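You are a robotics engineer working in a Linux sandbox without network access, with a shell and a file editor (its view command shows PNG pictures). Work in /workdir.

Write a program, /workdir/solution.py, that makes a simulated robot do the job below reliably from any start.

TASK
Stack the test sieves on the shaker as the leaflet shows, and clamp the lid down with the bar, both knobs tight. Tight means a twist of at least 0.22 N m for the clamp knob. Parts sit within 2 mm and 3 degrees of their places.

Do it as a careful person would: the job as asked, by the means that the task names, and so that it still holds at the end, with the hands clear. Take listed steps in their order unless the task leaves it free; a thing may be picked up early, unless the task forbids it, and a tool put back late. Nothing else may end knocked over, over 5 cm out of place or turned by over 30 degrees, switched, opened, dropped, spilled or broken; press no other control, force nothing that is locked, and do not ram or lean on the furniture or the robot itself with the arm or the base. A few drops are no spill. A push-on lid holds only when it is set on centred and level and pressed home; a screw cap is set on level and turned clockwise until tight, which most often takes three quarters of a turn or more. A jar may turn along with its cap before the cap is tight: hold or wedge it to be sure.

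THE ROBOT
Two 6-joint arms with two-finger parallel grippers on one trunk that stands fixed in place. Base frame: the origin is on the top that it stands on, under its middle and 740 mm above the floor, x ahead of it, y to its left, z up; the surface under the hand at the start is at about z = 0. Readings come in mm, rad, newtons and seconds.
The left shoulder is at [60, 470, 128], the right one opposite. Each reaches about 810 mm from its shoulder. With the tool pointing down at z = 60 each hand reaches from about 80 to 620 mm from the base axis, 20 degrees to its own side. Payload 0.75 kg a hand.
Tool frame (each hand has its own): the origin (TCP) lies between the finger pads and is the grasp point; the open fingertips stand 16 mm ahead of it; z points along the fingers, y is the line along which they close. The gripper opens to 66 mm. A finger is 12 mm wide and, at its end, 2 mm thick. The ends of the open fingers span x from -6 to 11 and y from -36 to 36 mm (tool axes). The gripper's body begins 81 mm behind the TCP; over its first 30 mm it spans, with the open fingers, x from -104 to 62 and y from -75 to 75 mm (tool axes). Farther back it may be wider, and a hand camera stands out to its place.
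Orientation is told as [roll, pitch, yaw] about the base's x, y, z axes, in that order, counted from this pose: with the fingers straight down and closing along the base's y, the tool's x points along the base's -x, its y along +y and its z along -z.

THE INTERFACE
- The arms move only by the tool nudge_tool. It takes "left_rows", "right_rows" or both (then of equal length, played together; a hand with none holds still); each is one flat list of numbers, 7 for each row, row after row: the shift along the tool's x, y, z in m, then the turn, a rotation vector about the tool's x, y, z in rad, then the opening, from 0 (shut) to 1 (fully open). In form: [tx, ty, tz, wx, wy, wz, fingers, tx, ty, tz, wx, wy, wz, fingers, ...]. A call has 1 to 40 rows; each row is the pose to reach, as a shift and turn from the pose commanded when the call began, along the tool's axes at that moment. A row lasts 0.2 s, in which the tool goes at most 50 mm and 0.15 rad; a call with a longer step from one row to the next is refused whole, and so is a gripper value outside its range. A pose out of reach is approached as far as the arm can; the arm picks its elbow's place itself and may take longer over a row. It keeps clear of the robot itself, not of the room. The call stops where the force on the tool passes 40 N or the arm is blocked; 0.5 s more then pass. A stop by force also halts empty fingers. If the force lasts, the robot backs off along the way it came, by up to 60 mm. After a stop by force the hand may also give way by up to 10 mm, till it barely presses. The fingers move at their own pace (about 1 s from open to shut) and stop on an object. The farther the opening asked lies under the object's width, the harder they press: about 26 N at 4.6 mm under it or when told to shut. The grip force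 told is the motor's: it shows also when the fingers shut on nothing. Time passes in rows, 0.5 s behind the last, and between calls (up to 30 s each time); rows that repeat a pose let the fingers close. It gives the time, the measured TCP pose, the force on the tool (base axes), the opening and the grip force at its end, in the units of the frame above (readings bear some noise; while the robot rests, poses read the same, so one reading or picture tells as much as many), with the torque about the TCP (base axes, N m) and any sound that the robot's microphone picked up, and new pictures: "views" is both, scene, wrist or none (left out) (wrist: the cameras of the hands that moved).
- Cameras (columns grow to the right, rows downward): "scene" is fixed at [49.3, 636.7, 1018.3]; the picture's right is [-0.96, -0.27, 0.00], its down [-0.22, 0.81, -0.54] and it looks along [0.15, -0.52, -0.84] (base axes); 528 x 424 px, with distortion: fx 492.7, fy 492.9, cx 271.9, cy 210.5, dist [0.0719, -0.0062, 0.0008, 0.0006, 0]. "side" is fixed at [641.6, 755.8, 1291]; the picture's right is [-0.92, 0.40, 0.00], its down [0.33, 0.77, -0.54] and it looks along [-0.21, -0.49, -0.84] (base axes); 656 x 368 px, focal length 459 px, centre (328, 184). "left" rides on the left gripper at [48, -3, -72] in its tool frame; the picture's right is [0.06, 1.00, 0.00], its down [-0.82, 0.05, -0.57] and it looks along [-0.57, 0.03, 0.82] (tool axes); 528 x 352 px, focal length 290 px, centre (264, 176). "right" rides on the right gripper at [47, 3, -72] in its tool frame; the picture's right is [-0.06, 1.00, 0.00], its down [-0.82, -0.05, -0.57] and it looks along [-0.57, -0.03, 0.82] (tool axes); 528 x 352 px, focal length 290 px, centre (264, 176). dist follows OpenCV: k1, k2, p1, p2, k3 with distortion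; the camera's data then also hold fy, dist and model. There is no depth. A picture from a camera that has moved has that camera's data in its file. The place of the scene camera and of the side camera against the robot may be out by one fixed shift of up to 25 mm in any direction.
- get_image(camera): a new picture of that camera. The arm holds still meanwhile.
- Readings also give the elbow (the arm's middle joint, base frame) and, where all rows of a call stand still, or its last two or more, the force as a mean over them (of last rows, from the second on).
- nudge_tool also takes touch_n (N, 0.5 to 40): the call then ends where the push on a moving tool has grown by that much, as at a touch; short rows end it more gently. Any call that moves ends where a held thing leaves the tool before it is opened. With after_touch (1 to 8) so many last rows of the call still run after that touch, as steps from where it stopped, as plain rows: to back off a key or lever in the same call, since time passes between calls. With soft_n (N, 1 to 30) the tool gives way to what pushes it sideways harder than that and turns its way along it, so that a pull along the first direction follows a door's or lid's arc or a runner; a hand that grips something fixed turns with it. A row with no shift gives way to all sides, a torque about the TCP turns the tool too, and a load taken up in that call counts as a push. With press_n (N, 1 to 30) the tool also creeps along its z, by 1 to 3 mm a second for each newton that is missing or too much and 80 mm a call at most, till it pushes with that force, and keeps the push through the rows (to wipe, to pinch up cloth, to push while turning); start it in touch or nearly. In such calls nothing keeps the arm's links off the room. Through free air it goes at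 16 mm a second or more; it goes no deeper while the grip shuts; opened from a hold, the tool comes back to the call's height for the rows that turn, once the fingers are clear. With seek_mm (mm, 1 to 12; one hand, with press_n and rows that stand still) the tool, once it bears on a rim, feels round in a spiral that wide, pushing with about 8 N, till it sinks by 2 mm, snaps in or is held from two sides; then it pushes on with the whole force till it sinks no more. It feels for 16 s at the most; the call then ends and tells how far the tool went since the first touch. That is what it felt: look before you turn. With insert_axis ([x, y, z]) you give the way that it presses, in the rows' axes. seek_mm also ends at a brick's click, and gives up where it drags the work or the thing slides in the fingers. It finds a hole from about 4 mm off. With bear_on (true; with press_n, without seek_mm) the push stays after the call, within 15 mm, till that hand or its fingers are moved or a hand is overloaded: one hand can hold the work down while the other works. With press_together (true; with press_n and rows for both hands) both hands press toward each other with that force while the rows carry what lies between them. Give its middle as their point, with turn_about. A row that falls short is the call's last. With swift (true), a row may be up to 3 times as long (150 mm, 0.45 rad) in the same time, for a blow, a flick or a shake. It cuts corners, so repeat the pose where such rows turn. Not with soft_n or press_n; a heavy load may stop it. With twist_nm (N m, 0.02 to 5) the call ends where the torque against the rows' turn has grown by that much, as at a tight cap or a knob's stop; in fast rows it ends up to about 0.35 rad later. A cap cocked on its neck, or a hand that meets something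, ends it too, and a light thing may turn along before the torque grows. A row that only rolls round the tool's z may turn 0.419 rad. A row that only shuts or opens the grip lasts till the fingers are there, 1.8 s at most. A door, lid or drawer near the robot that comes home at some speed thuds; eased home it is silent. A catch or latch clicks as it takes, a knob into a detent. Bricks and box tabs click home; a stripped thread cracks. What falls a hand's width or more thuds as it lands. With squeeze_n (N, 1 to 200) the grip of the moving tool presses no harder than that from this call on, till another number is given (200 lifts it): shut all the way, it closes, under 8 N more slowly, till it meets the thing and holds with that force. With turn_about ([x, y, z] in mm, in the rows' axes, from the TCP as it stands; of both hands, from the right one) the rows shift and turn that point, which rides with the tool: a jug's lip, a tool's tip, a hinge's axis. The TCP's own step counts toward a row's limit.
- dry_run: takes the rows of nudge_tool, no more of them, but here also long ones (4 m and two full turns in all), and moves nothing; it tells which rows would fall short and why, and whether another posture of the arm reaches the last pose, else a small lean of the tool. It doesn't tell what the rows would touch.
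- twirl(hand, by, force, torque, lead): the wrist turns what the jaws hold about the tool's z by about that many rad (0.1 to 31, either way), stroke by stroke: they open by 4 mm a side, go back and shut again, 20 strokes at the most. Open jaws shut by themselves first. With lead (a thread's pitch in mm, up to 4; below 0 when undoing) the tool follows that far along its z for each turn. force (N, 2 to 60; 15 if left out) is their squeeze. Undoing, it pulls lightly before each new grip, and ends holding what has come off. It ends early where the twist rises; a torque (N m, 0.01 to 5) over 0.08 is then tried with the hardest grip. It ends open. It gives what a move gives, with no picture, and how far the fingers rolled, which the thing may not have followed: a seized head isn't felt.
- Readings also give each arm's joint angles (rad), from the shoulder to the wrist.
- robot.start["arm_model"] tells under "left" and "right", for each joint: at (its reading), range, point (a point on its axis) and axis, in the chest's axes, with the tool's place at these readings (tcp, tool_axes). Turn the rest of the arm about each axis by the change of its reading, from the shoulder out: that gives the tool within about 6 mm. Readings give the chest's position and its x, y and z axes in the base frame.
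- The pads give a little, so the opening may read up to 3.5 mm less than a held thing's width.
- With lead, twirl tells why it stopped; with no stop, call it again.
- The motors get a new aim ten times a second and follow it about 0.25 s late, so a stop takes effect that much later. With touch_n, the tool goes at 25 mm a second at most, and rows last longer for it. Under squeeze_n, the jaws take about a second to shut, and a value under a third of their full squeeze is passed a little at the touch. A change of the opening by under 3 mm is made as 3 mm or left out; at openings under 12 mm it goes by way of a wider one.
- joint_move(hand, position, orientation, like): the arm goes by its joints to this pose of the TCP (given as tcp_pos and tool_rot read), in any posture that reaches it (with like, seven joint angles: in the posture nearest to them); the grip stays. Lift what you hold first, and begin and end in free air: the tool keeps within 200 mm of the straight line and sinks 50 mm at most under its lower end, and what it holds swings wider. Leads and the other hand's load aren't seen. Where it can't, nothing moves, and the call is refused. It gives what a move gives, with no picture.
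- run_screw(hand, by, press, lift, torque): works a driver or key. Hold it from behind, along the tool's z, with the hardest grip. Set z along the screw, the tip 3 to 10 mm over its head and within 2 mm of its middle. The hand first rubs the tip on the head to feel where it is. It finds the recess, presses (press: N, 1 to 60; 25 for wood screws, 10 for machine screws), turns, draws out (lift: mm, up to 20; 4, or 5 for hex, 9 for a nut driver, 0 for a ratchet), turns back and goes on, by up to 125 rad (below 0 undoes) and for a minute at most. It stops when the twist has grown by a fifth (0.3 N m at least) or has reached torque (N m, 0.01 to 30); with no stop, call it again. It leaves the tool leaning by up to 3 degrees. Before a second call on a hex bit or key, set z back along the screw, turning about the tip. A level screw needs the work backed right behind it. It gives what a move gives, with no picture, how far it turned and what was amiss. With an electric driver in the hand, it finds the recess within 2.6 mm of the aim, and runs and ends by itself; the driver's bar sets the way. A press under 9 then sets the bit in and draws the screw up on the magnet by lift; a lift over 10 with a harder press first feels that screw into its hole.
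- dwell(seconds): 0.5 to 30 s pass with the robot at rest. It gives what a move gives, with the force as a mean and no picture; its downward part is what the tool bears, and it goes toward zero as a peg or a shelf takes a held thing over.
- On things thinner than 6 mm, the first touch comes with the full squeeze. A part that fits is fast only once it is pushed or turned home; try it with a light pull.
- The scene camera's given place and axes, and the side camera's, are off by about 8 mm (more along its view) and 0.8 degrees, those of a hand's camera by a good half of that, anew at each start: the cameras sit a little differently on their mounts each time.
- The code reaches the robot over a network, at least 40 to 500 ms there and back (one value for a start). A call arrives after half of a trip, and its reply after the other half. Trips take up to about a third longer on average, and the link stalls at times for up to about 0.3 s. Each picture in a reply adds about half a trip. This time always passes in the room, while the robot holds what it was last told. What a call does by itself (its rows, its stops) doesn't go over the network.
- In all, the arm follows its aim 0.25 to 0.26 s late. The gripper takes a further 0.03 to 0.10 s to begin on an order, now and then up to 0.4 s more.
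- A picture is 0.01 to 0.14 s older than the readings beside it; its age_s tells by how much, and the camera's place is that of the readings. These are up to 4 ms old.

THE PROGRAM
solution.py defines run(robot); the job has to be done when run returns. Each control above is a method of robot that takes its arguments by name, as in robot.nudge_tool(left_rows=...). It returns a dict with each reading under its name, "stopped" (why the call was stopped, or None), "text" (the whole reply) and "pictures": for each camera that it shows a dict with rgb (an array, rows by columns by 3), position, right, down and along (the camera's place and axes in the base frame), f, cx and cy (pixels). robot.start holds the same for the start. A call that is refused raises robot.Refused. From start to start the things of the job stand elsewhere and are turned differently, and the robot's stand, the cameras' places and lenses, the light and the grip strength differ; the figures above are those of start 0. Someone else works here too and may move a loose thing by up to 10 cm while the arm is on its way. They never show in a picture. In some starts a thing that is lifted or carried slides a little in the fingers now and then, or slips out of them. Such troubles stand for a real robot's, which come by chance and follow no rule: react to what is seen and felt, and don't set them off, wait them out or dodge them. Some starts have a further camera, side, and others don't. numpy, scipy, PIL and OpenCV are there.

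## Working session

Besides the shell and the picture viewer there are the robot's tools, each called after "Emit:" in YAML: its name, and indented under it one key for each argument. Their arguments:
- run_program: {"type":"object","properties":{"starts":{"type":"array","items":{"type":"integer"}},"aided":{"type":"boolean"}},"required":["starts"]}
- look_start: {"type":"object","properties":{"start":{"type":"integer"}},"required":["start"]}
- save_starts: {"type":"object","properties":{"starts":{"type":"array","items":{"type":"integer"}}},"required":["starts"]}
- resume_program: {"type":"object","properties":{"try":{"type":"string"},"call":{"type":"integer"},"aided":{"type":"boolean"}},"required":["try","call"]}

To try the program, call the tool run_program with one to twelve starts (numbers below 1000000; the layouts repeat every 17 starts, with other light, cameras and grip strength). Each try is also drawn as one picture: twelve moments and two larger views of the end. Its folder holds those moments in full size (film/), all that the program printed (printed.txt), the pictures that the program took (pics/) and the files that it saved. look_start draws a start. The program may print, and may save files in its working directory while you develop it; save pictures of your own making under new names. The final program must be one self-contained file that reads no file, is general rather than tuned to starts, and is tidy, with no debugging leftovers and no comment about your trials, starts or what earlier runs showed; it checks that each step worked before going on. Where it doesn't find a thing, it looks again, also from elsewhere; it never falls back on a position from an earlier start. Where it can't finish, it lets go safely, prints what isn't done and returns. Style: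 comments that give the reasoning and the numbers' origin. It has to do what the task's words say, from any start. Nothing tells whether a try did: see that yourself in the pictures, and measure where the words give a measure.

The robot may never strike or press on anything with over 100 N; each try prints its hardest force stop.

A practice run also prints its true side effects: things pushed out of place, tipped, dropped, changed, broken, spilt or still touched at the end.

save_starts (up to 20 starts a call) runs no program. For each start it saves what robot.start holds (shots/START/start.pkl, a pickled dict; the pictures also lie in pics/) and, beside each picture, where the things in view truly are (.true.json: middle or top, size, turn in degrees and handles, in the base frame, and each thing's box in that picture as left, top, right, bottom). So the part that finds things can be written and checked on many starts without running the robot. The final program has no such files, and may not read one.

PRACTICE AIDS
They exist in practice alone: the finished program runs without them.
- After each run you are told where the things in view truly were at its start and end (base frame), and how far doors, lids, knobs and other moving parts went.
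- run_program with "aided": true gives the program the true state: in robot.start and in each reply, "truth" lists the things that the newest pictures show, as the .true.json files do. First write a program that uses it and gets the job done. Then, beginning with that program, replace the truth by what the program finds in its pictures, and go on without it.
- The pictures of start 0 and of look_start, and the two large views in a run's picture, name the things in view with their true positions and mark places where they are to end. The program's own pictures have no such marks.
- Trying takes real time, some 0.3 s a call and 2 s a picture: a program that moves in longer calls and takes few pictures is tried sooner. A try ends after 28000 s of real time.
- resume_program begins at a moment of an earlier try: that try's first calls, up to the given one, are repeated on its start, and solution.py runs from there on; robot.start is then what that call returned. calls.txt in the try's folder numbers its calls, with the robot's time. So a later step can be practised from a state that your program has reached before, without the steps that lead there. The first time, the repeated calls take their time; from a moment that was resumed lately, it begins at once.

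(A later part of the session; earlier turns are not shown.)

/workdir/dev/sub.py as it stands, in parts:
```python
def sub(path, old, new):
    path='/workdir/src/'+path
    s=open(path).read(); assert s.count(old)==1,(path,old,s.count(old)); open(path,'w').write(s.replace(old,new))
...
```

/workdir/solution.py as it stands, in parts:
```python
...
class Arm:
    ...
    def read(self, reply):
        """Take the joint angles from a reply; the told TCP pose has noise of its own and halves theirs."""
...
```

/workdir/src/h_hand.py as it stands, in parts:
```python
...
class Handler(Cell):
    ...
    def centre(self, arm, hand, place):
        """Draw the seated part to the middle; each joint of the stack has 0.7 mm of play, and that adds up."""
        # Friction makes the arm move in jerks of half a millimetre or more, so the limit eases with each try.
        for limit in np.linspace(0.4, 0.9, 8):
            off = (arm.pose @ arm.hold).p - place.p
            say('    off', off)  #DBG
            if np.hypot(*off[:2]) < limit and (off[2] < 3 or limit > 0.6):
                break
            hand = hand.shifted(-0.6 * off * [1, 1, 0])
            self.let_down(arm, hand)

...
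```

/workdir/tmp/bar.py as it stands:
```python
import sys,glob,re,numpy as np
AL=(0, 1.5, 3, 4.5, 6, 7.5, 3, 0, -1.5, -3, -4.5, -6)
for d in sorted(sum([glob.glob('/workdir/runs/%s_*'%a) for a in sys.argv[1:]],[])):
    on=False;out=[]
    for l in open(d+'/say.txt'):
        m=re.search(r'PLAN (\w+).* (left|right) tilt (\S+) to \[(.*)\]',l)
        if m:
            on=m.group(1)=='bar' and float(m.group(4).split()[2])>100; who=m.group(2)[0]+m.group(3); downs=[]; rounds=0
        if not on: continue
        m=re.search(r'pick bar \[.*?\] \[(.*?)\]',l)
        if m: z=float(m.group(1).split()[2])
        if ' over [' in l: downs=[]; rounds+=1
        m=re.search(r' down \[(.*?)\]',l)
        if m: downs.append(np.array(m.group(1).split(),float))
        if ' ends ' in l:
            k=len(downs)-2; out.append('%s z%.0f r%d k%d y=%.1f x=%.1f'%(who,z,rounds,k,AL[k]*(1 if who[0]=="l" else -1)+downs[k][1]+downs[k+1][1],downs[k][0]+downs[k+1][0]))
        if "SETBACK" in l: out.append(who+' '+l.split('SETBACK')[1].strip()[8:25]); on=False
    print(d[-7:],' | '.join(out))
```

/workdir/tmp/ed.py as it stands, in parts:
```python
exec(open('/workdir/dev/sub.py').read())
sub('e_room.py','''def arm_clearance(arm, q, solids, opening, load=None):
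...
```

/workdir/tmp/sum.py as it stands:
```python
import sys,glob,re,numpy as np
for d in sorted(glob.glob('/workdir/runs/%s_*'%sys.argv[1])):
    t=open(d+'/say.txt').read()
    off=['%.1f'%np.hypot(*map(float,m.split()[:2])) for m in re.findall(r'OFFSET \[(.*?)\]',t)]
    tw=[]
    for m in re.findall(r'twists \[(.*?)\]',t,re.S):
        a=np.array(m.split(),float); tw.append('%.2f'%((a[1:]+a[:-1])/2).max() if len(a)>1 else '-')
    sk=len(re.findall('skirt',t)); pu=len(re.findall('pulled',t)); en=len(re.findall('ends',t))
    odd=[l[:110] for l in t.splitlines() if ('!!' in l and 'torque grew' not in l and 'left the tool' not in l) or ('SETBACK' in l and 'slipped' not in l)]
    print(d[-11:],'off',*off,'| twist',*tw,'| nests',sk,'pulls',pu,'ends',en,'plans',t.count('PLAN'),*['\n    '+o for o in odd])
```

```bash
cd /workdir && python tmp/sum.py 065; python tmp/bar.py 065
```

```text
65_start126 off 0.8 0.7 0.4 | twist 0.45 0.49 0.54 0.43 | nests 8 pulls 2 ends 1 plans 13
65_start127 off 0.2 0.4 0.5 | twist 0.44 0.46 0.48 0.45 | nests 8 pulls 2 ends 1 plans 12 
    [185] SETBACK the blue sieve is not where it was
65_start128 off 0.8 0.7 0.6 | twist 0.50 0.43 0.43 0.49 | nests 8 pulls 2 ends 1 plans 14
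65_start129 off 0.3 0.6 0.4 | twist 0.43 0.45 0.43 0.58 | nests 8 pulls 2 ends 1 plans 14
65_start130 off 1.6 0.5 0.7 0.7 | twist 0.43 0.43 0.49 0.45 | nests 8 pulls 2 ends 1 plans 13
65_start131 off 0.5 0.6 0.6 | twist 0.46 0.42 0.47 0.45 | nests 8 pulls 2 ends 1 plans 12
tart126 l0 z1 r1 k1 y=1.6 x=-0.1
tart127 r0 z10 r1 k0 y=0.0 x=1.1
tart128 l0 z-0 r1 k0 y=0.6 x=0.7
tart129 l0 z-3 r1 k0 y=1.6 x=-0.1
tart130 l0 z1 r1 k0 y=0.6 x=-0.9
tart131 r20 z13 r1 k3 y=-2.7 x=-0.0
```

```bash
cd /workdir && python - <<'E'
exec(open('/workdir/dev/sub.py').read())
sub('h_hand.py','''        # Friction makes the arm move in jerks of half a millimetre or more, so the limit eases with each try.
''','''        # Friction makes the arm move in jerks of half a millimetre or more, so the limit eases with each try.
        # A part that stays 3 mm high gets three more pushes; whether it sits is seen once it is let go.
''')
E
./build.py final && grep -n "DBG\|say(\|note(\|checkpoint\|traceback\|JOB\b\|open(\|tw(\|truth" solution.py; awk 'length>120' solution.py | wc -l; python - <<'E'
import ast,builtins,re
src=open('/workdir/solution.py').read(); t=ast.parse(src)
defs=[n.name for n in ast.walk(t) if isinstance(n,(ast.FunctionDef,ast.ClassDef))]
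names=[x.id for n in t.body if isinstance(n,ast.Assign) for g in n.targets for x in ast.walk(g) if isinstance(x,ast.Name)]
print('unused:',[d for d in set(defs+names) if len(re.findall(r'\b'+d+r'\b',src))<2 and not d.startswith('__')])
for f in ast.walk(t):
    if isinstance(f,ast.FunctionDef):
        st={x.id for x in ast.walk(f) if isinstance(x,ast.Name) and isinstance(x.ctx,ast.Store)}; ld={x.id for x in ast.walk(f) if isinstance(x,ast.Name) and isinstance(x.ctx,ast.Load)}
        if st-ld-{'_'}: print(f.name,st-ld-{'_'})
E
md5sum solution.py; cp solution.py tmp/final_b.py; cp -r src tmp/src_066
```

```text
final 2249 lines
0
unused: []
ef612c105ede3f5f44422863e44c9359  solution.py
```

Emit:
run_program:
  starts: [132,133,134,135,136,137]

```text
start 132: the program ran to its end; ended at 1837 s after 825 calls; force stops 0; side effects: none; picture: runs/066_start132/film.png
truly, at the start (base frame, mm): sieve pan middle [369.0, -100.0, 14.0], turned -85.0 degrees; test sieve middle [185.0, 220.0, 14.0], turned 98.0 degrees; test sieve middle [118.0, -231.0, 14.0], turned -38.0 degrees; test sieve middle [347.0, 420.0, 14.0], turned -78.0 degrees; test sieve middle [259.0, -128.0, 14.0], turned 76.0 degrees; test sieve middle [244.0, 557.0, 14.0], turned -61.0 degrees; test sieve middle [302.0, 288.0, 14.0], turned -96.0 degrees; sieve lid middle [180.0, 21.0, 13.0], turned -107.0 degrees; clamp bar middle [396.0, -304.0, 6.0], turned -133.0 degrees; clamp knob middle [168.0, 131.0, 10.0], turned 25.0 degrees; clamp knob middle [209.0, 372.0, 10.0], turned 81.0 degrees; bar rest middle [463.0, -130.0, 7.0], turned -90.0 degrees; leaflet middle [643.0, 102.0, 133.0], turned -88.0 degrees
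truly, at the end (base frame, mm): sieve pan middle [328.0, 120.0, 56.0], turned 135.0 degrees; test sieve middle [327.0, 120.0, 76.0], turned -114.0 degrees; test sieve middle [328.0, 119.0, 96.0], turned -169.0 degrees; test sieve middle [328.0, 119.0, 116.0], turned 31.0 degrees; test sieve middle [328.0, 119.0, 136.0], turned 6.0 degrees; test sieve middle [327.0, 119.0, 156.0], turned -79.0 degrees; test sieve middle [327.0, 119.0, 176.0], turned 12.0 degrees; sieve lid middle [327.0, 119.0, 195.0], turned -77.0 degrees; clamp bar middle [328.0, 119.0, 214.0], turned 90.0 degrees; clamp knob middle [328.0, 42.0, 230.0], turned 62.0 degrees; clamp knob middle [328.0, 198.0, 230.0], turned 168.0 degrees; sealed pellet jar middle [638.0, -540.0, 63.0], turned -84.0 degrees; sealed pellet jar middle [658.0, -440.0, 63.0], turned -85.0 degrees
the bar is not where it was; trying again
The sieves are stacked and the lid is clamped.

start 133: the program ran to its end; ended at 1796 s after 670 calls; force stops 0; side effects: none; picture: runs/066_start133/film.png
truly, at the start (base frame, mm): sieve pan middle [379.0, -224.0, 14.0], turned -93.0 degrees; test sieve middle [188.0, 160.0, 14.0], turned 155.0 degrees; test sieve middle [144.0, -145.0, 14.0], turned -122.0 degrees; test sieve middle [422.0, 275.0, 14.0], turned -171.0 degrees; test sieve middle [265.0, -160.0, 14.0], turned -98.0 degrees; test sieve middle [263.0, 447.0, 14.0], turned 162.0 degrees; test sieve middle [291.0, 281.0, 14.0], turned -77.0 degrees; sieve lid middle [223.0, -417.0, 13.0], turned 57.0 degrees; clamp bar middle [512.0, -353.0, 6.0], turned 161.0 degrees; clamp knob middle [510.0, 324.0, 10.0], turned -67.0 degrees; clamp knob middle [97.0, 187.0, 10.0], turned 6.0 degrees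; bar rest middle [463.0, -230.0, 7.0], turned -90.0 degrees; leaflet middle [617.0, -35.0, 133.0], turned -92.0 degrees
truly, at the end (base frame, mm): sieve pan middle [328.0, 19.0, 56.0], turned 27.0 degrees; test sieve middle [328.0, 19.0, 76.0], turned -55.0 degrees; test sieve middle [328.0, 19.0, 96.0], turned 67.0 degrees; test sieve middle [328.0, 19.0, 116.0], turned -13.0 degrees; test sieve middle [327.0, 19.0, 136.0], turned -21.0 degrees; test sieve middle [327.0, 20.0, 156.0], turned -80.0 degrees; test sieve middle [328.0, 20.0, 176.0], turned 51.0 degrees; sieve lid middle [327.0, 20.0, 195.0], turned -103.0 degrees; clamp bar middle [328.0, 21.0, 214.0], turned 90.0 degrees; clamp knob middle [328.0, 98.0, 230.0], turned 12.0 degrees; clamp knob middle [328.0, -58.0, 230.0], turned -24.0 degrees; bar rest middle [463.0, -230.0, 7.0], turned -90.0 degrees; sealed pellet jar middle [658.0, -540.0, 63.0], turned -85.0 degrees
the green sieve is not where it was; trying again
The sieves are stacked and the lid is clamped.

start 134: the program ran to its end; ended at 1821 s after 698 calls; force stops 0; side effects: none; picture: runs/066_start134/film.png
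truly, at the start (base frame, mm): sieve pan middle [116.0, -64.0, 14.0], turned 35.0 degrees; test sieve middle [224.0, 177.0, 14.0], turned -44.0 degrees; test sieve middle [113.0, -318.0, 14.0], turned -73.0 degrees; test sieve middle [400.0, 280.0, 14.0], turned -81.0 degrees; test sieve middle [470.0, -67.0, 14.0], turned -92.0 degrees; test sieve middle [178.0, 302.0, 14.0], turned -5.0 degrees; test sieve middle [388.0, 168.0, 14.0], turned -168.0 degrees; sieve lid middle [291.0, -302.0, 13.0], turned -121.0 degrees; clamp bar middle [397.0, -192.0, 6.0], turned 8.0 degrees; clamp knob middle [412.0, 416.0, 10.0], turned 162.0 degrees; clamp knob middle [486.0, 231.0, 10.0], turned -179.0 degrees; bar rest middle [463.0, -280.0, 7.0], turned -90.0 degrees; leaflet middle [652.0, -29.0, 133.0], turned -89.0 degrees
truly, at the end (base frame, mm): sieve pan middle [328.0, -30.0, 56.0], turned -103.0 degrees; test sieve middle [328.0, -30.0, 76.0], turned 145.0 degrees; test sieve middle [328.0, -31.0, 96.0], turned 49.0 degrees; test sieve middle [328.0, -31.0, 116.0], turned 138.0 degrees; test sieve middle [327.0, -30.0, 136.0], turned -173.0 degrees; test sieve middle [327.0, -30.0, 156.0], turned 173.0 degrees; test sieve middle [327.0, -30.0, 176.0], turned -118.0 degrees; sieve lid middle [328.0, -30.0, 195.0], turned 109.0 degrees; clamp bar middle [329.0, -29.0, 214.0], turned 90.0 degrees; clamp knob middle [328.0, 48.0, 230.0], turned -138.0 degrees; clamp knob middle [328.0, -108.0, 230.0], turned -90.0 degrees; bar rest middle [463.0, -280.0, 7.0], turned -90.0 degrees
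the pan is not where it was; trying again
The sieves are stacked and the lid is clamped.

start 135: the program ran to its end; ended at 1614 s after 669 calls; force stops 0; side effects: none; picture: runs/066_start135/film.png
truly, at the start (base frame, mm): sieve pan middle [274.0, -148.0, 14.0], turned 155.0 degrees; test sieve middle [314.0, 337.0, 14.0], turned -115.0 degrees; test sieve middle [131.0, 137.0, 14.0], turned 43.0 degrees; test sieve middle [408.0, 485.0, 14.0], turned 5.0 degrees; test sieve middle [494.0, 117.0, 14.0], turned -95.0 degrees; test sieve middle [232.0, 513.0, 14.0], turned -10.0 degrees; test sieve middle [453.0, 249.0, 14.0], turned -114.0 degrees; sieve lid middle [331.0, -296.0, 13.0], turned -46.0 degrees; clamp bar middle [485.0, -211.0, 16.0], turned -96.0 degrees; clamp knob middle [428.0, 395.0, 10.0], turned 10.0 degrees; clamp knob middle [531.0, 426.0, 10.0], turned -115.0 degrees; sealed pellet jar middle [638.0, -540.0, 63.0], turned -84.0 degrees; sealed pellet jar middle [658.0, -440.0, 63.0], turned -85.0 degrees
truly, at the end (base frame, mm): sieve pan middle [328.0, 120.0, 56.0], turned 73.0 degrees; test sieve middle [328.0, 119.0, 76.0], turned 33.0 degrees; test sieve middle [328.0, 120.0, 96.0], turned -169.0 degrees; test sieve middle [328.0, 120.0, 116.0], turned -135.0 degrees; test sieve middle [328.0, 120.0, 136.0], turned 165.0 degrees; test sieve middle [328.0, 120.0, 156.0], turned -18.0 degrees; test sieve middle [328.0, 120.0, 176.0], turned -55.0 degrees; sieve lid middle [328.0, 121.0, 195.0], turned -36.0 degrees; clamp bar middle [328.0, 119.0, 214.0], turned 90.0 degrees; clamp knob middle [328.0, 42.0, 230.0], turned 75.0 degrees; clamp knob middle [328.0, 198.0, 230.0], turned 69.0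 degrees; sealed pellet jar middle [638.0, -540.0, 63.0], turned -84.0 degrees; sealed pellet jar middle [658.0, -440.0, 63.0], turned -85.0 degrees
the bar is not where it was; trying again
The sieves are stacked and the lid is clamped.

start 136: the program ran to its end; ended at 1676 s after 668 calls; force stops 0; side effects: none; picture: runs/066_start136/film.png
truly, at the start (base frame, mm): sieve pan middle [235.0, -206.0, 14.0], turned 29.0 degrees; test sieve middle [119.0, 222.0, 14.0], turned -82.0 degrees; test sieve middle [91.0, -292.0, 14.0], turned -44.0 degrees; test sieve middle [502.0, 436.0, 14.0], turned 64.0 degrees; test sieve middle [120.0, -79.0, 14.0], turned 91.0 degrees; test sieve middle [331.0, 388.0, 14.0], turned 166.0 degrees; test sieve middle [486.0, -55.0, 14.0], turned -175.0 degrees; sieve lid middle [444.0, -384.0, 13.0], turned -140.0 degrees; clamp bar middle [428.0, -215.0, 20.0], turned -105.0 degrees; clamp knob middle [460.0, 38.0, 10.0], turned 22.0 degrees; clamp knob middle [289.0, 201.0, 10.0], turned -38.0 degrees; bar rest middle [428.0, -215.0, 7.0], turned -105.0 degrees
truly, at the end (base frame, mm): sieve pan middle [328.0, 20.0, 56.0], turned -150.0 degrees; test sieve middle [328.0, 21.0, 76.0], turned 107.0 degrees; test sieve middle [328.0, 20.0, 96.0], turned 117.0 degrees; test sieve middle [329.0, 21.0, 116.0], turned -53.0 degrees; test sieve middle [328.0, 21.0, 136.0], turned 67.0 degrees; test sieve middle [328.0, 20.0, 156.0], turned -60.0 degrees; test sieve middle [328.0, 21.0, 176.0], turned 162.0 degrees; sieve lid middle [328.0, 21.0, 195.0], turned 40.0 degrees; clamp bar middle [329.0, 21.0, 214.0], turned 90.0 degrees; clamp knob middle [328.0, -58.0, 230.0], turned 1.0 degrees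; clamp knob middle [328.0, 98.0, 230.0], turned 141.0 degrees; bar rest middle [428.0, -215.0, 7.0], turned -105.0 degrees; sealed pellet jar middle [658.0, -540.0, 63.0], turned -85.0 degrees
The sieves are stacked and the lid is clamped.

start 137: the program ran to its end; ended at 1759 s after 659 calls; force stops 0; side effects: none; picture: runs/066_start137/film.png
truly, at the start (base frame, mm): sieve pan middle [364.0, -228.0, 14.0], turned 112.0 degrees; test sieve middle [133.0, 39.0, 14.0], turned -24.0 degrees; test sieve middle [188.0, -386.0, 14.0], turned 77.0 degrees; test sieve middle [336.0, 156.0, 14.0], turned -78.0 degrees; test sieve middle [225.0, -200.0, 14.0], turned 28.0 degrees; test sieve middle [137.0, 248.0, 14.0], turned -87.0 degrees; test sieve middle [497.0, 276.0, 14.0], turned 157.0 degrees; sieve lid middle [349.0, -358.0, 13.0], turned 102.0 degrees; clamp bar middle [511.0, -361.0, 6.0], turned -179.0 degrees; clamp knob middle [346.0, 322.0, 10.0], turned -22.0 degrees; clamp knob middle [266.0, 324.0, 10.0], turned 86.0 degrees; bar rest middle [463.0, -280.0, 7.0], turned -90.0 degrees
truly, at the end (base frame, mm): sieve pan middle [328.0, -30.0, 56.0], turned -49.0 degrees; test sieve middle [328.0, -30.0, 76.0], turned -7.0 degrees; test sieve middle [328.0, -31.0, 96.0], turned 28.0 degrees; test sieve middle [328.0, -31.0, 116.0], turned 51.0 degrees; test sieve middle [328.0, -31.0, 136.0], turned -114.0 degrees; test sieve middle [327.0, -30.0, 156.0], turned 42.0 degrees; test sieve middle [328.0, -30.0, 176.0], turned -164.0 degrees; sieve lid middle [328.0, -30.0, 195.0], turned -58.0 degrees; clamp bar middle [329.0, -29.0, 214.0], turned -90.0 degrees; clamp knob middle [328.0, -108.0, 230.0], turned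 66.0 degrees; clamp knob middle [328.0, 48.0, 230.0], turned -159.0 degrees; bar rest middle [463.0, -280.0, 7.0], turned -90.0 degrees
The sieves are stacked and the lid is clamped.
```

```bash
cd /workdir; md5sum solution.py; wc -l solution.py; ls runs | tail -5
```

```text
ef612c105ede3f5f44422863e44c9359  solution.py
2249 solution.py
066_start133
066_start134
066_start135
066_start136
066_start137
```

Emit:
run_program:
  starts: [138,139,140,141,142,143]

```text
start 138: the program ran to its end; ended at 1621 s after 621 calls; force stops 0; side effects: none; picture: runs/067_start138/film.png
truly, at the start (base frame, mm): sieve pan middle [449.0, 21.0, 14.0], turned 161.0 degrees; test sieve middle [302.0, 280.0, 14.0], turned 101.0 degrees; test sieve middle [180.0, -358.0, 14.0], turned -108.0 degrees; test sieve middle [458.0, 208.0, 14.0], turned 101.0 degrees; test sieve middle [152.0, -218.0, 14.0], turned -154.0 degrees; test sieve middle [195.0, 87.0, 14.0], turned 102.0 degrees; test sieve middle [104.0, 293.0, 14.0], turned -173.0 degrees; sieve lid middle [120.0, -30.0, 13.0], turned -156.0 degrees; clamp bar middle [344.0, -368.0, 6.0], turned -72.0 degrees; clamp knob middle [211.0, 391.0, 10.0], turned 74.0 degrees; clamp knob middle [420.0, 433.0, 10.0], turned -52.0 degrees; bar rest middle [463.0, -230.0, 7.0], turned -90.0 degrees; leaflet middle [645.0, -76.0, 133.0], turned -83.0 degrees
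truly, at the end (base frame, mm): sieve pan middle [328.0, 21.0, 56.0], turned -118.0 degrees; test sieve middle [328.0, 20.0, 76.0], turned -27.0 degrees; test sieve middle [328.0, 21.0, 96.0], turned 43.0 degrees; test sieve middle [328.0, 20.0, 116.0], turned 29.0 degrees; test sieve middle [328.0, 20.0, 136.0], turned 25.0 degrees; test sieve middle [328.0, 20.0, 156.0], turned 171.0 degrees; test sieve middle [328.0, 20.0, 176.0], turned -3.0 degrees; sieve lid middle [328.0, 20.0, 195.0], turned 134.0 degrees; clamp bar middle [328.0, 21.0, 214.0], turned -90.0 degrees; clamp knob middle [328.0, -58.0, 230.0], turned 163.0 degrees; clamp knob middle [328.0, 98.0, 230.0], turned -126.0 degrees; bar rest middle [463.0, -230.0, 7.0], turned -90.0 degrees; sealed pellet jar middle [658.0, -540.0, 63.0], turned -85.0 degrees
The sieves are stacked and the lid is clamped.

start 139: the program ran to its end; ended at 1927 s after 797 calls; force stops 0; side effects: none; picture: runs/067_start139/film.png
truly, at the start (base frame, mm): sieve pan middle [363.0, -58.0, 14.0], turned 179.0 degrees; test sieve middle [105.0, 158.0, 14.0], turned 76.0 degrees; test sieve middle [165.0, 38.0, 14.0], turned 121.0 degrees; test sieve middle [572.0, 511.0, 14.0], turned -66.0 degrees; test sieve middle [167.0, -248.0, 14.0], turned 142.0 degrees; test sieve middle [336.0, 529.0, 14.0], turned -56.0 degrees; test sieve middle [383.0, 332.0, 14.0], turned 1.0 degrees; sieve lid middle [289.0, -177.0, 13.0], turned 7.0 degrees; clamp bar middle [473.0, -171.0, 20.0], turned -91.0 degrees; clamp knob middle [217.0, 400.0, 10.0], turned -14.0 degrees; clamp knob middle [280.0, 305.0, 10.0], turned -73.0 degrees; leaflet middle [666.0, 137.0, 133.0], turned -88.0 degrees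; sealed pellet jar middle [638.0, -540.0, 63.0], turned -84.0 degrees; sealed pellet jar middle [658.0, -440.0, 63.0], turned -85.0 degrees
truly, at the end (base frame, mm): sieve pan middle [328.0, 120.0, 56.0], turned 18.0 degrees; test sieve middle [328.0, 120.0, 76.0], turned -121.0 degrees; test sieve middle [328.0, 120.0, 96.0], turned -92.0 degrees; test sieve middle [328.0, 120.0, 116.0], turned 6.0 degrees; test sieve middle [328.0, 121.0, 136.0], turned -114.0 degrees; test sieve middle [328.0, 120.0, 156.0], turned -48.0 degrees; test sieve middle [328.0, 120.0, 176.0], turned 13.0 degrees; sieve lid middle [328.0, 120.0, 195.0], turned -5.0 degrees; clamp bar middle [329.0, 120.0, 214.0], turned -90.0 degrees; clamp knob middle [328.0, 198.0, 230.0], turned 57.0 degrees; clamp knob middle [328.0, 42.0, 230.0], turned 90.0 degrees; sealed pellet jar middle [638.0, -540.0, 63.0], turned -84.0 degrees; sealed pellet jar middle [658.0, -440.0, 63.0], turned -85.0 degrees
The sieves are stacked and the lid is clamped.

start 140: the program ran to its end; ended at 1969 s after 746 calls; force stops 0; side effects: none; picture: runs/067_start140/film.png
truly, at the start (base frame, mm): sieve pan middle [337.0, -286.0, 14.0], turned -18.0 degrees; test sieve middle [212.0, -231.0, 14.0], turned -34.0 degrees; test sieve middle [246.0, -419.0, 14.0], turned 56.0 degrees; test sieve middle [412.0, 279.0, 14.0], turned 84.0 degrees; test sieve middle [153.0, 18.0, 14.0], turned 163.0 degrees; test sieve middle [275.0, 331.0, 14.0], turned -90.0 degrees; test sieve middle [401.0, 133.0, 14.0], turned 176.0 degrees; sieve lid middle [360.0, -454.0, 13.0], turned 176.0 degrees; clamp bar middle [563.0, -396.0, 8.0], turned -13.0 degrees; clamp knob middle [547.0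, 240.0, 10.0], turned 179.0 degrees; clamp knob middle [476.0, -44.0, 10.0], turned 6.0 degrees; bar rest middle [476.0, -389.0, 7.0], turned -70.0 degrees
truly, at the end (base frame, mm): sieve pan middle [328.0, -79.0, 56.0], turned -158.0 degrees; test sieve middle [328.0, -79.0, 76.0], turned 154.0 degrees; test sieve middle [328.0, -80.0, 96.0], turned -138.0 degrees; test sieve middle [328.0, -80.0, 116.0], turned -108.0 degrees; test sieve middle [328.0, -80.0, 136.0], turned -158.0 degrees; test sieve middle [328.0, -79.0, 156.0], turned -2.0 degrees; test sieve middle [328.0, -80.0, 176.0], turned -104.0 degrees; sieve lid middle [328.0, -80.0, 195.0], turned 25.0 degrees; clamp bar middle [328.0, -79.0, 214.0], turned -90.0 degrees; clamp knob middle [328.0, -2.0, 230.0], turned 142.0 degrees; clamp knob middle [328.0, -158.0, 230.0], turned -25.0 degrees; bar rest middle [476.0, -389.0, 7.0], turned -70.0 degrees
the yellow sieve slipped out of the fingers; trying again
the blue sieve is not where it was; trying again
The sieves are stacked and the lid is clamped.

start 141: the program ran to its end; ended at 1753 s after 674 calls; force stops 0; side effects: none; picture: runs/067_start141/film.png
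truly, at the start (base frame, mm): sieve pan middle [299.0, -192.0, 14.0], turned 175.0 degrees; test sieve middle [516.0, 377.0, 14.0], turned -177.0 degrees; test sieve middle [217.0, -325.0, 14.0], turned -49.0 degrees; test sieve middle [406.0, 437.0, 14.0], turned 100.0 degrees; test sieve middle [178.0, -172.0, 14.0], turned 138.0 degrees; test sieve middle [132.0, 322.0, 14.0], turned -166.0 degrees; test sieve middle [178.0, 5.0, 14.0], turned 59.0 degrees; sieve lid middle [369.0, -381.0, 13.0], turned 50.0 degrees; clamp bar middle [483.0, -35.0, 6.0], turned 102.0 degrees; clamp knob middle [448.0, 266.0, 10.0], turned -166.0 degrees; clamp knob middle [251.0, 405.0, 10.0], turned -25.0 degrees; bar rest middle [463.0, -230.0, 7.0], turned -90.0 degrees; leaflet middle [645.0, -65.0, 133.0], turned -88.0 degrees
truly, at the end (base frame, mm): sieve pan middle [328.0, 20.0, 56.0], turned 16.0 degrees; test sieve middle [328.0, 20.0, 76.0], turned 83.0 degrees; test sieve middle [328.0, 20.0, 96.0], turned 102.0 degrees; test sieve middle [328.0, 20.0, 116.0], turned -33.0 degrees; test sieve middle [328.0, 20.0, 136.0], turned -43.0 degrees; test sieve middle [328.0, 20.0, 156.0], turned 20.0 degrees; test sieve middle [328.0, 20.0, 176.0], turned -19.0 degrees; sieve lid middle [328.0, 20.0, 195.0], turned -81.0 degrees; clamp bar middle [327.0, 21.0, 214.0], turned 90.0 degrees; clamp knob middle [328.0, -58.0, 230.0], turned 124.0 degrees; clamp knob middle [328.0, 98.0, 230.0], turned 64.0 degrees; bar rest middle [463.0, -230.0, 7.0], turned -90.0 degrees; sealed pellet jar middle [658.0, -540.0, 63.0], turned -85.0 degrees
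The sieves are stacked and the lid is clamped.

start 142: the program ran to its end; ended at 1674 s after 677 calls; force stops 0; side effects: none; picture: runs/067_start142/film.png
truly, at the start (base frame, mm): sieve pan middle [326.0, -92.0, 14.0], turned -7.0 degrees; test sieve middle [121.0, 187.0, 14.0], turned -135.0 degrees; test sieve middle [283.0, -346.0, 14.0], turned -19.0 degrees; test sieve middle [469.0, 454.0, 14.0], turned -65.0 degrees; test sieve middle [190.0, -34.0, 14.0], turned 72.0 degrees; test sieve middle [268.0, 366.0, 14.0], turned 76.0 degrees; test sieve middle [482.0, 37.0, 14.0], turned -11.0 degrees; sieve lid middle [319.0, -211.0, 13.0], turned -81.0 degrees; clamp bar middle [519.0, -221.0, 9.0], turned -42.0 degrees; clamp knob middle [457.0, 554.0, 10.0], turned 4.0 degrees; clamp knob middle [169.0, 318.0, 10.0], turned 83.0 degrees; bar rest middle [478.0, -172.0, 7.0], turned -99.0 degrees; leaflet middle [646.0, 123.0, 133.0], turned -91.0 degrees
truly, at the end (base frame, mm): sieve pan middle [328.0, 120.0, 56.0], turned 44.0 degrees; test sieve middle [327.0, 120.0, 76.0], turned 14.0 degrees; test sieve middle [328.0, 120.0, 96.0], turned -148.0 degrees; test sieve middle [328.0, 120.0, 116.0], turned 26.0 degrees; test sieve middle [328.0, 120.0, 136.0], turned 53.0 degrees; test sieve middle [327.0, 120.0, 156.0], turned 137.0 degrees; test sieve middle [328.0, 120.0, 176.0], turned 29.0 degrees; sieve lid middle [328.0, 120.0, 195.0], turned -82.0 degrees; clamp bar middle [329.0, 119.0, 214.0], turned -90.0 degrees; clamp knob middle [328.0, 198.0, 230.0], turned 175.0 degrees; clamp knob middle [328.0, 42.0, 230.0], turned -144.0 degrees; sealed pellet jar middle [638.0, -540.0, 63.0], turned -84.0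 degrees; sealed pellet jar middle [658.0, -440.0, 63.0], turned -85.0 degrees
The sieves are stacked and the lid is clamped.

start 143: the program ran to its end; ended at 2175 s after 782 calls; force stops 0; side effects: none; picture: runs/067_start143/film.png
truly, at the start (base frame, mm): sieve pan middle [145.0, 49.0, 14.0], turned -13.0 degrees; test sieve middle [159.0, 223.0, 14.0], turned 103.0 degrees; test sieve middle [127.0, -159.0, 14.0], turned 76.0 degrees; test sieve middle [394.0, 426.0, 14.0], turned -19.0 degrees; test sieve middle [323.0, -135.0, 14.0], turned 6.0 degrees; test sieve middle [239.0, 446.0, 14.0], turned 114.0 degrees; test sieve middle [451.0, 280.0, 14.0], turned -85.0 degrees; sieve lid middle [424.0, -288.0, 13.0], turned 5.0 degrees; clamp bar middle [575.0, -222.0, 6.0], turned 63.0 degrees; clamp knob middle [467.0, 77.0, 10.0], turned 53.0 degrees; clamp knob middle [339.0, 302.0, 10.0], turned -7.0 degrees; bar rest middle [463.0, -130.0, 7.0], turned -90.0 degrees; leaflet middle [644.0, 151.0, 133.0], turned -84.0 degrees
truly, at the end (base frame, mm): sieve pan middle [328.0, 119.0, 56.0], turned -33.0 degrees; test sieve middle [328.0, 120.0, 76.0], turned -98.0 degrees; test sieve middle [328.0, 120.0, 96.0], turned -175.0 degrees; test sieve middle [328.0, 119.0, 116.0], turned 58.0 degrees; test sieve middle [328.0, 120.0, 136.0], turned -105.0 degrees; test sieve middle [328.0, 120.0, 156.0], turned 126.0 degrees; test sieve middle [328.0, 120.0, 176.0], turned 136.0 degrees; sieve lid middle [328.0, 120.0, 195.0], turned 35.0 degrees; clamp bar middle [329.0, 119.0, 214.0], turned 90.0 degrees; clamp knob middle [328.0, 42.0, 230.0], turned 39.0 degrees; clamp knob middle [328.0, 198.0, 230.0], turned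 2.0 degrees; sealed pellet jar middle [638.0, -540.0, 63.0], turned -84.0 degrees; sealed pellet jar middle [658.0, -440.0, 63.0], turned -85.0 degrees
the yellow sieve can't be lined up as it is held; trying again
the blue sieve is not where it was; trying again
The sieves are stacked and the lid is clamped.
```

View /workdir/runs/067_start140/film.png

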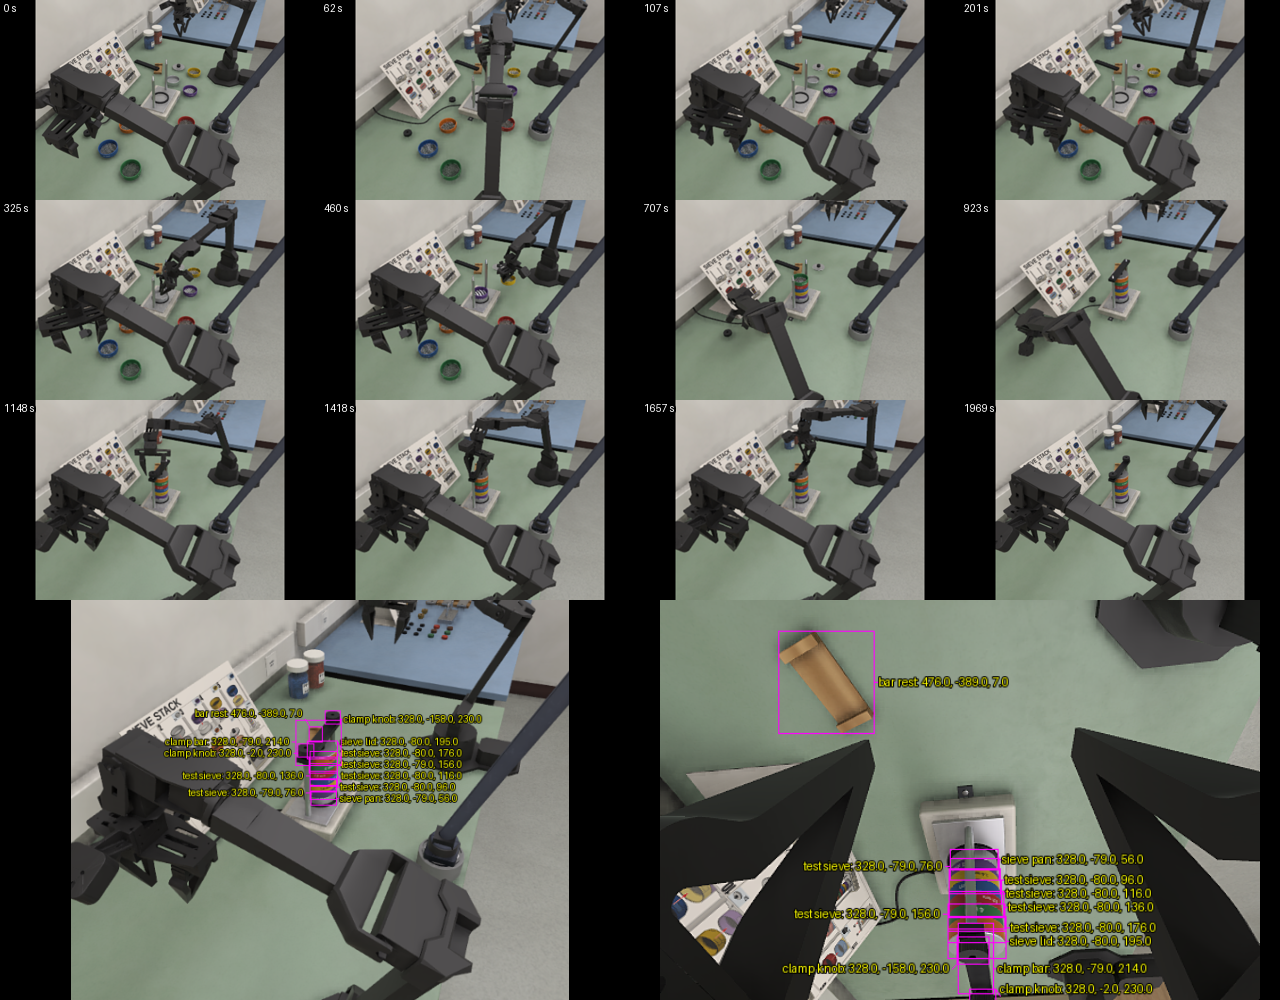

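View /workdir/runs/067_start143/film.png

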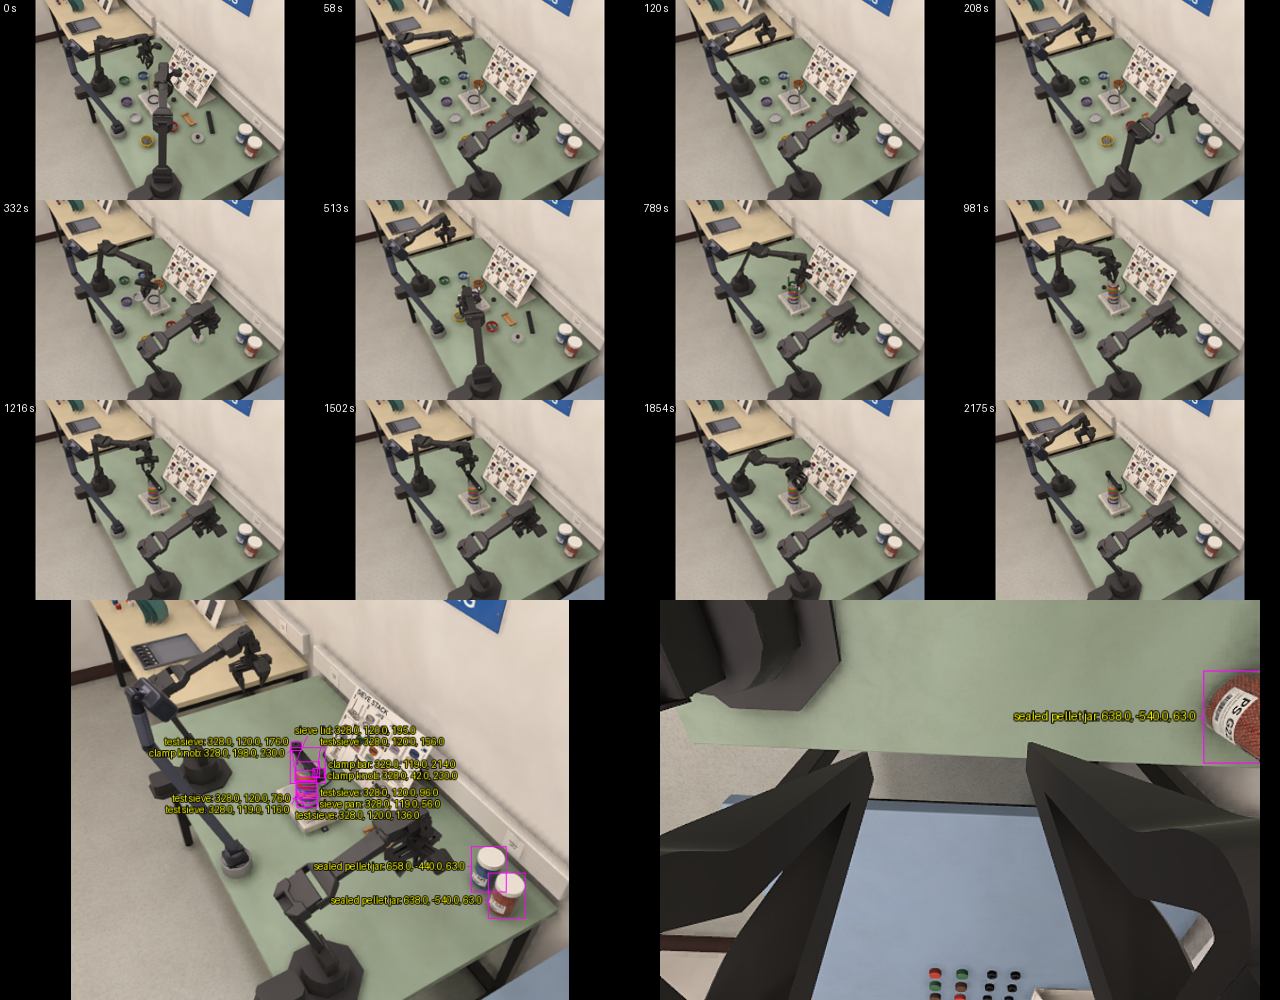

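```bash
cd /workdir; ls runs/067_start140; for d in runs/066_* runs/067_*; do echo "== $d"; cat $d/printed.txt; done; tail -30 runs/067_start140/calls.txt | cut -c1-260
```

```text
calls.txt
film
film.png
pics
printed.txt
solution.py
== runs/066_start132
the bar is not where it was; trying again
The sieves are stacked and the lid is clamped.
== runs/066_start133
the green sieve is not where it was; trying again
The sieves are stacked and the lid is clamped.
== runs/066_start134
the pan is not where it was; trying again
The sieves are stacked and the lid is clamped.
== runs/066_start135
the bar is not where it was; trying again
The sieves are stacked and the lid is clamped.
== runs/066_start136
The sieves are stacked and the lid is clamped.
== runs/066_start137
The sieves are stacked and the lid is clamped.
== runs/067_start138
The sieves are stacked and the lid is clamped.
== runs/067_start139
The sieves are stacked and the lid is clamped.
== runs/067_start140
the yellow sieve slipped out of the fingers; trying again
the blue sieve is not where it was; trying again
The sieves are stacked and the lid is clamped.
== runs/067_start141
The sieves are stacked and the lid is clamped.
== runs/067_start142
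The sieves are stacked and the lid is clamped.
== runs/067_start143
the yellow sieve can't be lined up as it is held; trying again
the blue sieve is not where it was; trying again
The sieves are stacked and the lid is clamped.
717 1904.6 s nudge_tool
718 1906.0 s dwell
719 1907.6 s nudge_tool
720 1909.4 s nudge_tool
721 1912.3 s nudge_tool
722 1913.8 s nudge_tool
723 1917.3 s nudge_tool
724 1919.4 s nudge_tool
725 1921.5 s nudge_tool
726 1924.5 s nudge_tool
727 1926.0 s nudge_tool
728 1931.7 s nudge_tool
729 1933.8 s nudge_tool
730 1936.6 s nudge_tool
731 1937.9 s nudge_tool
732 1939.6 s nudge_tool
733 1941.7 s nudge_tool
734 1943.7 s nudge_tool
735 1945.1 s nudge_tool
736 1946.5 s dwell
737 1948.1 s nudge_tool
738 1949.5 s dwell
739 1951.0 s nudge_tool
740 1952.4 s dwell
741 1954.3 s nudge_tool
742 1957.2 s nudge_tool
743 1959.0 s nudge_tool
744 1962.1 s nudge_tool
745 1962.5 s get_image
746 1969.3 s nudge_tool
```

```bash
cd /workdir; ls runs/067_start140/film; ls runs/067_start140/pics | tail -8; ls runs/067_start140/pics | wc -l; grep -n -i "leaflet\|ORDER" solution.py | head -20; sed -n 1,40p solution.py
```

```text
00_0s.png
01_62s.png
02_107s.png
03_201s.png
04_325s.png
05_460s.png
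06_707s.png
07_923s.png
08_1148s.png
09_1418s.png
10_1657s.png
11_1969s.png
621_right.json
621_right.png
625_right.json
625_right.png
630_right.json
630_right.png
808_right.json
808_right.png
216
399:    return cv2.remap(image, uv[..., 0], uv[..., 1], cv2.INTER_LINEAR, borderMode=cv2.BORDER_REPLICATE)
689:    cover = cv2.filter2D(seen, -1, kernel, borderType=cv2.BORDER_CONSTANT)
690:    total = cv2.filter2D(image * seen, -1, kernel, borderType=cv2.BORDER_CONSTANT)
813:    """The leaflet, an A3 card folded into a tent.  Its frame lies at the middle of its front foot, x backward."""
1011:    # Each lies between what the part itself gives and what the leaflet's drawings or other parts give.
1296:# The leaflet's order from the pan up, finest mesh first, with the hue (degrees) and
1330:    def leaflet(self):
1349:        """The leaflet, and any other unexplained thing of a jar's breadth, which is taken to be as tall as it."""
1350:        tent = self.leaflet()
1364:UNKNOWN_BENCH = layer(Tent.top + 3)  # before the survey, the tallest thing, the leaflet, may be anywhere
2218:        """The job as the leaflet gives it: what to do, and how."""
"""Stack the test sieves on the shaker, lay the bar over the lid and tighten both knobs.

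The motors' readings are some degrees off and the joints are soft, so the work goes by the hand cameras:

1. Each arm sights the empty shaker from several postures and is calibrated on it.  All poses are in its frame.
2. Pictures from above give the loose parts, and a map of what else stands on the bench.
3. Each part is looked at before the grasp, in the fingers, and after it is let go.  What has been moved, has
   slipped or sits cocked is found again and taken anew.  What no arm can bring in one go stops over on the bench.
4. A stack that leans is drawn upright by the lid, the bar is laid on, and the knobs are tightened by feel.
5. A last look shows whether the lid is still in its place.  If it isn't, the clamp is undone and made anew.

Lengths are in mm and angles in rad unless they say otherwise.
"""

from functools import cached_property, partial
from itertools import islice

import cv2
import numpy as np
from scipy.optimize import least_squares
from scipy.sparse.csgraph import dijkstra
from scipy.spatial.transform import Rotation

# ---------------------------------------------------------------- poses

UP = np.array([0.0, 0.0, 1.0])
FINGERS_DOWN = np.diag([-1.0, 1.0, -1.0])  # the tool's axes at roll = pitch = yaw = 0


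class Failure(Exception):
    """A step did not work; the text says which."""


class Setback(Failure):
    """A failure after which it is worth beginning the step anew."""


def turn(axis, angle):
    """Rotation matrices about x (0), y (1) or z (2), for one angle or an array of them."""
    angle = np.asarray(angle, float)
```

```bash
cd /workdir; sed -n 1294,1312p solution.py; cat > tmp/final_montage.py <<'EOF'
import glob, json, os, cv2, numpy as np
tiles=[]
for d in sorted(glob.glob('runs/066_start*')+glob.glob('runs/067_start*')):
    pics=sorted(glob.glob(d+'/pics/*.png'), key=lambda p:int(os.path.basename(p).split('_')[0]))
    im=cv2.imread(pics[-1]); im=cv2.resize(im,(396,264),interpolation=cv2.INTER_AREA)
    cv2.putText(im,d[-3:]+' '+os.path.basename(pics[-1]),(5,18),cv2.FONT_HERSHEY_SIMPLEX,.55,(0,255,255),2)
    tiles.append(im)
rows=[np.hstack(tiles[i:i+4]) for i in range(0,12,4)]
cv2.imwrite('tmp/final_montage.png',np.vstack(rows))
EOF
python tmp/final_montage.py; ls tmp | grep -i leaf
```

```text
# The leaflet's order from the pan up, finest mesh first, with the hue (degrees) and
# saturation of each sieve's paint as Tones counts them.
SIEVE_PAINTS = {"purple": (-64, 0.55), "yellow": (76, 1.0), "blue": (-111, 0.8), "red": (33, 1.1),
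                "green": (163, 0.55), "orange": (52, 1.1)}


# ---------------------------------------------------------------- the bench's map

class BenchMap:
    """Where pictures have shown bare bench, and from that, what else stands on it."""

    def __init__(self):
        self.grid = flat_grid((0, 0), MAP_HALF, MAP_CELL, 0)
        self.bare, self.pale, self.seen = np.zeros((3,) + self.grid.shape[:2], np.float32)
        self.explained = np.zeros(self.seen.shape, bool)  # by the robot, the shaker, or a part that lies or lay there

    def shown(self, view):
```

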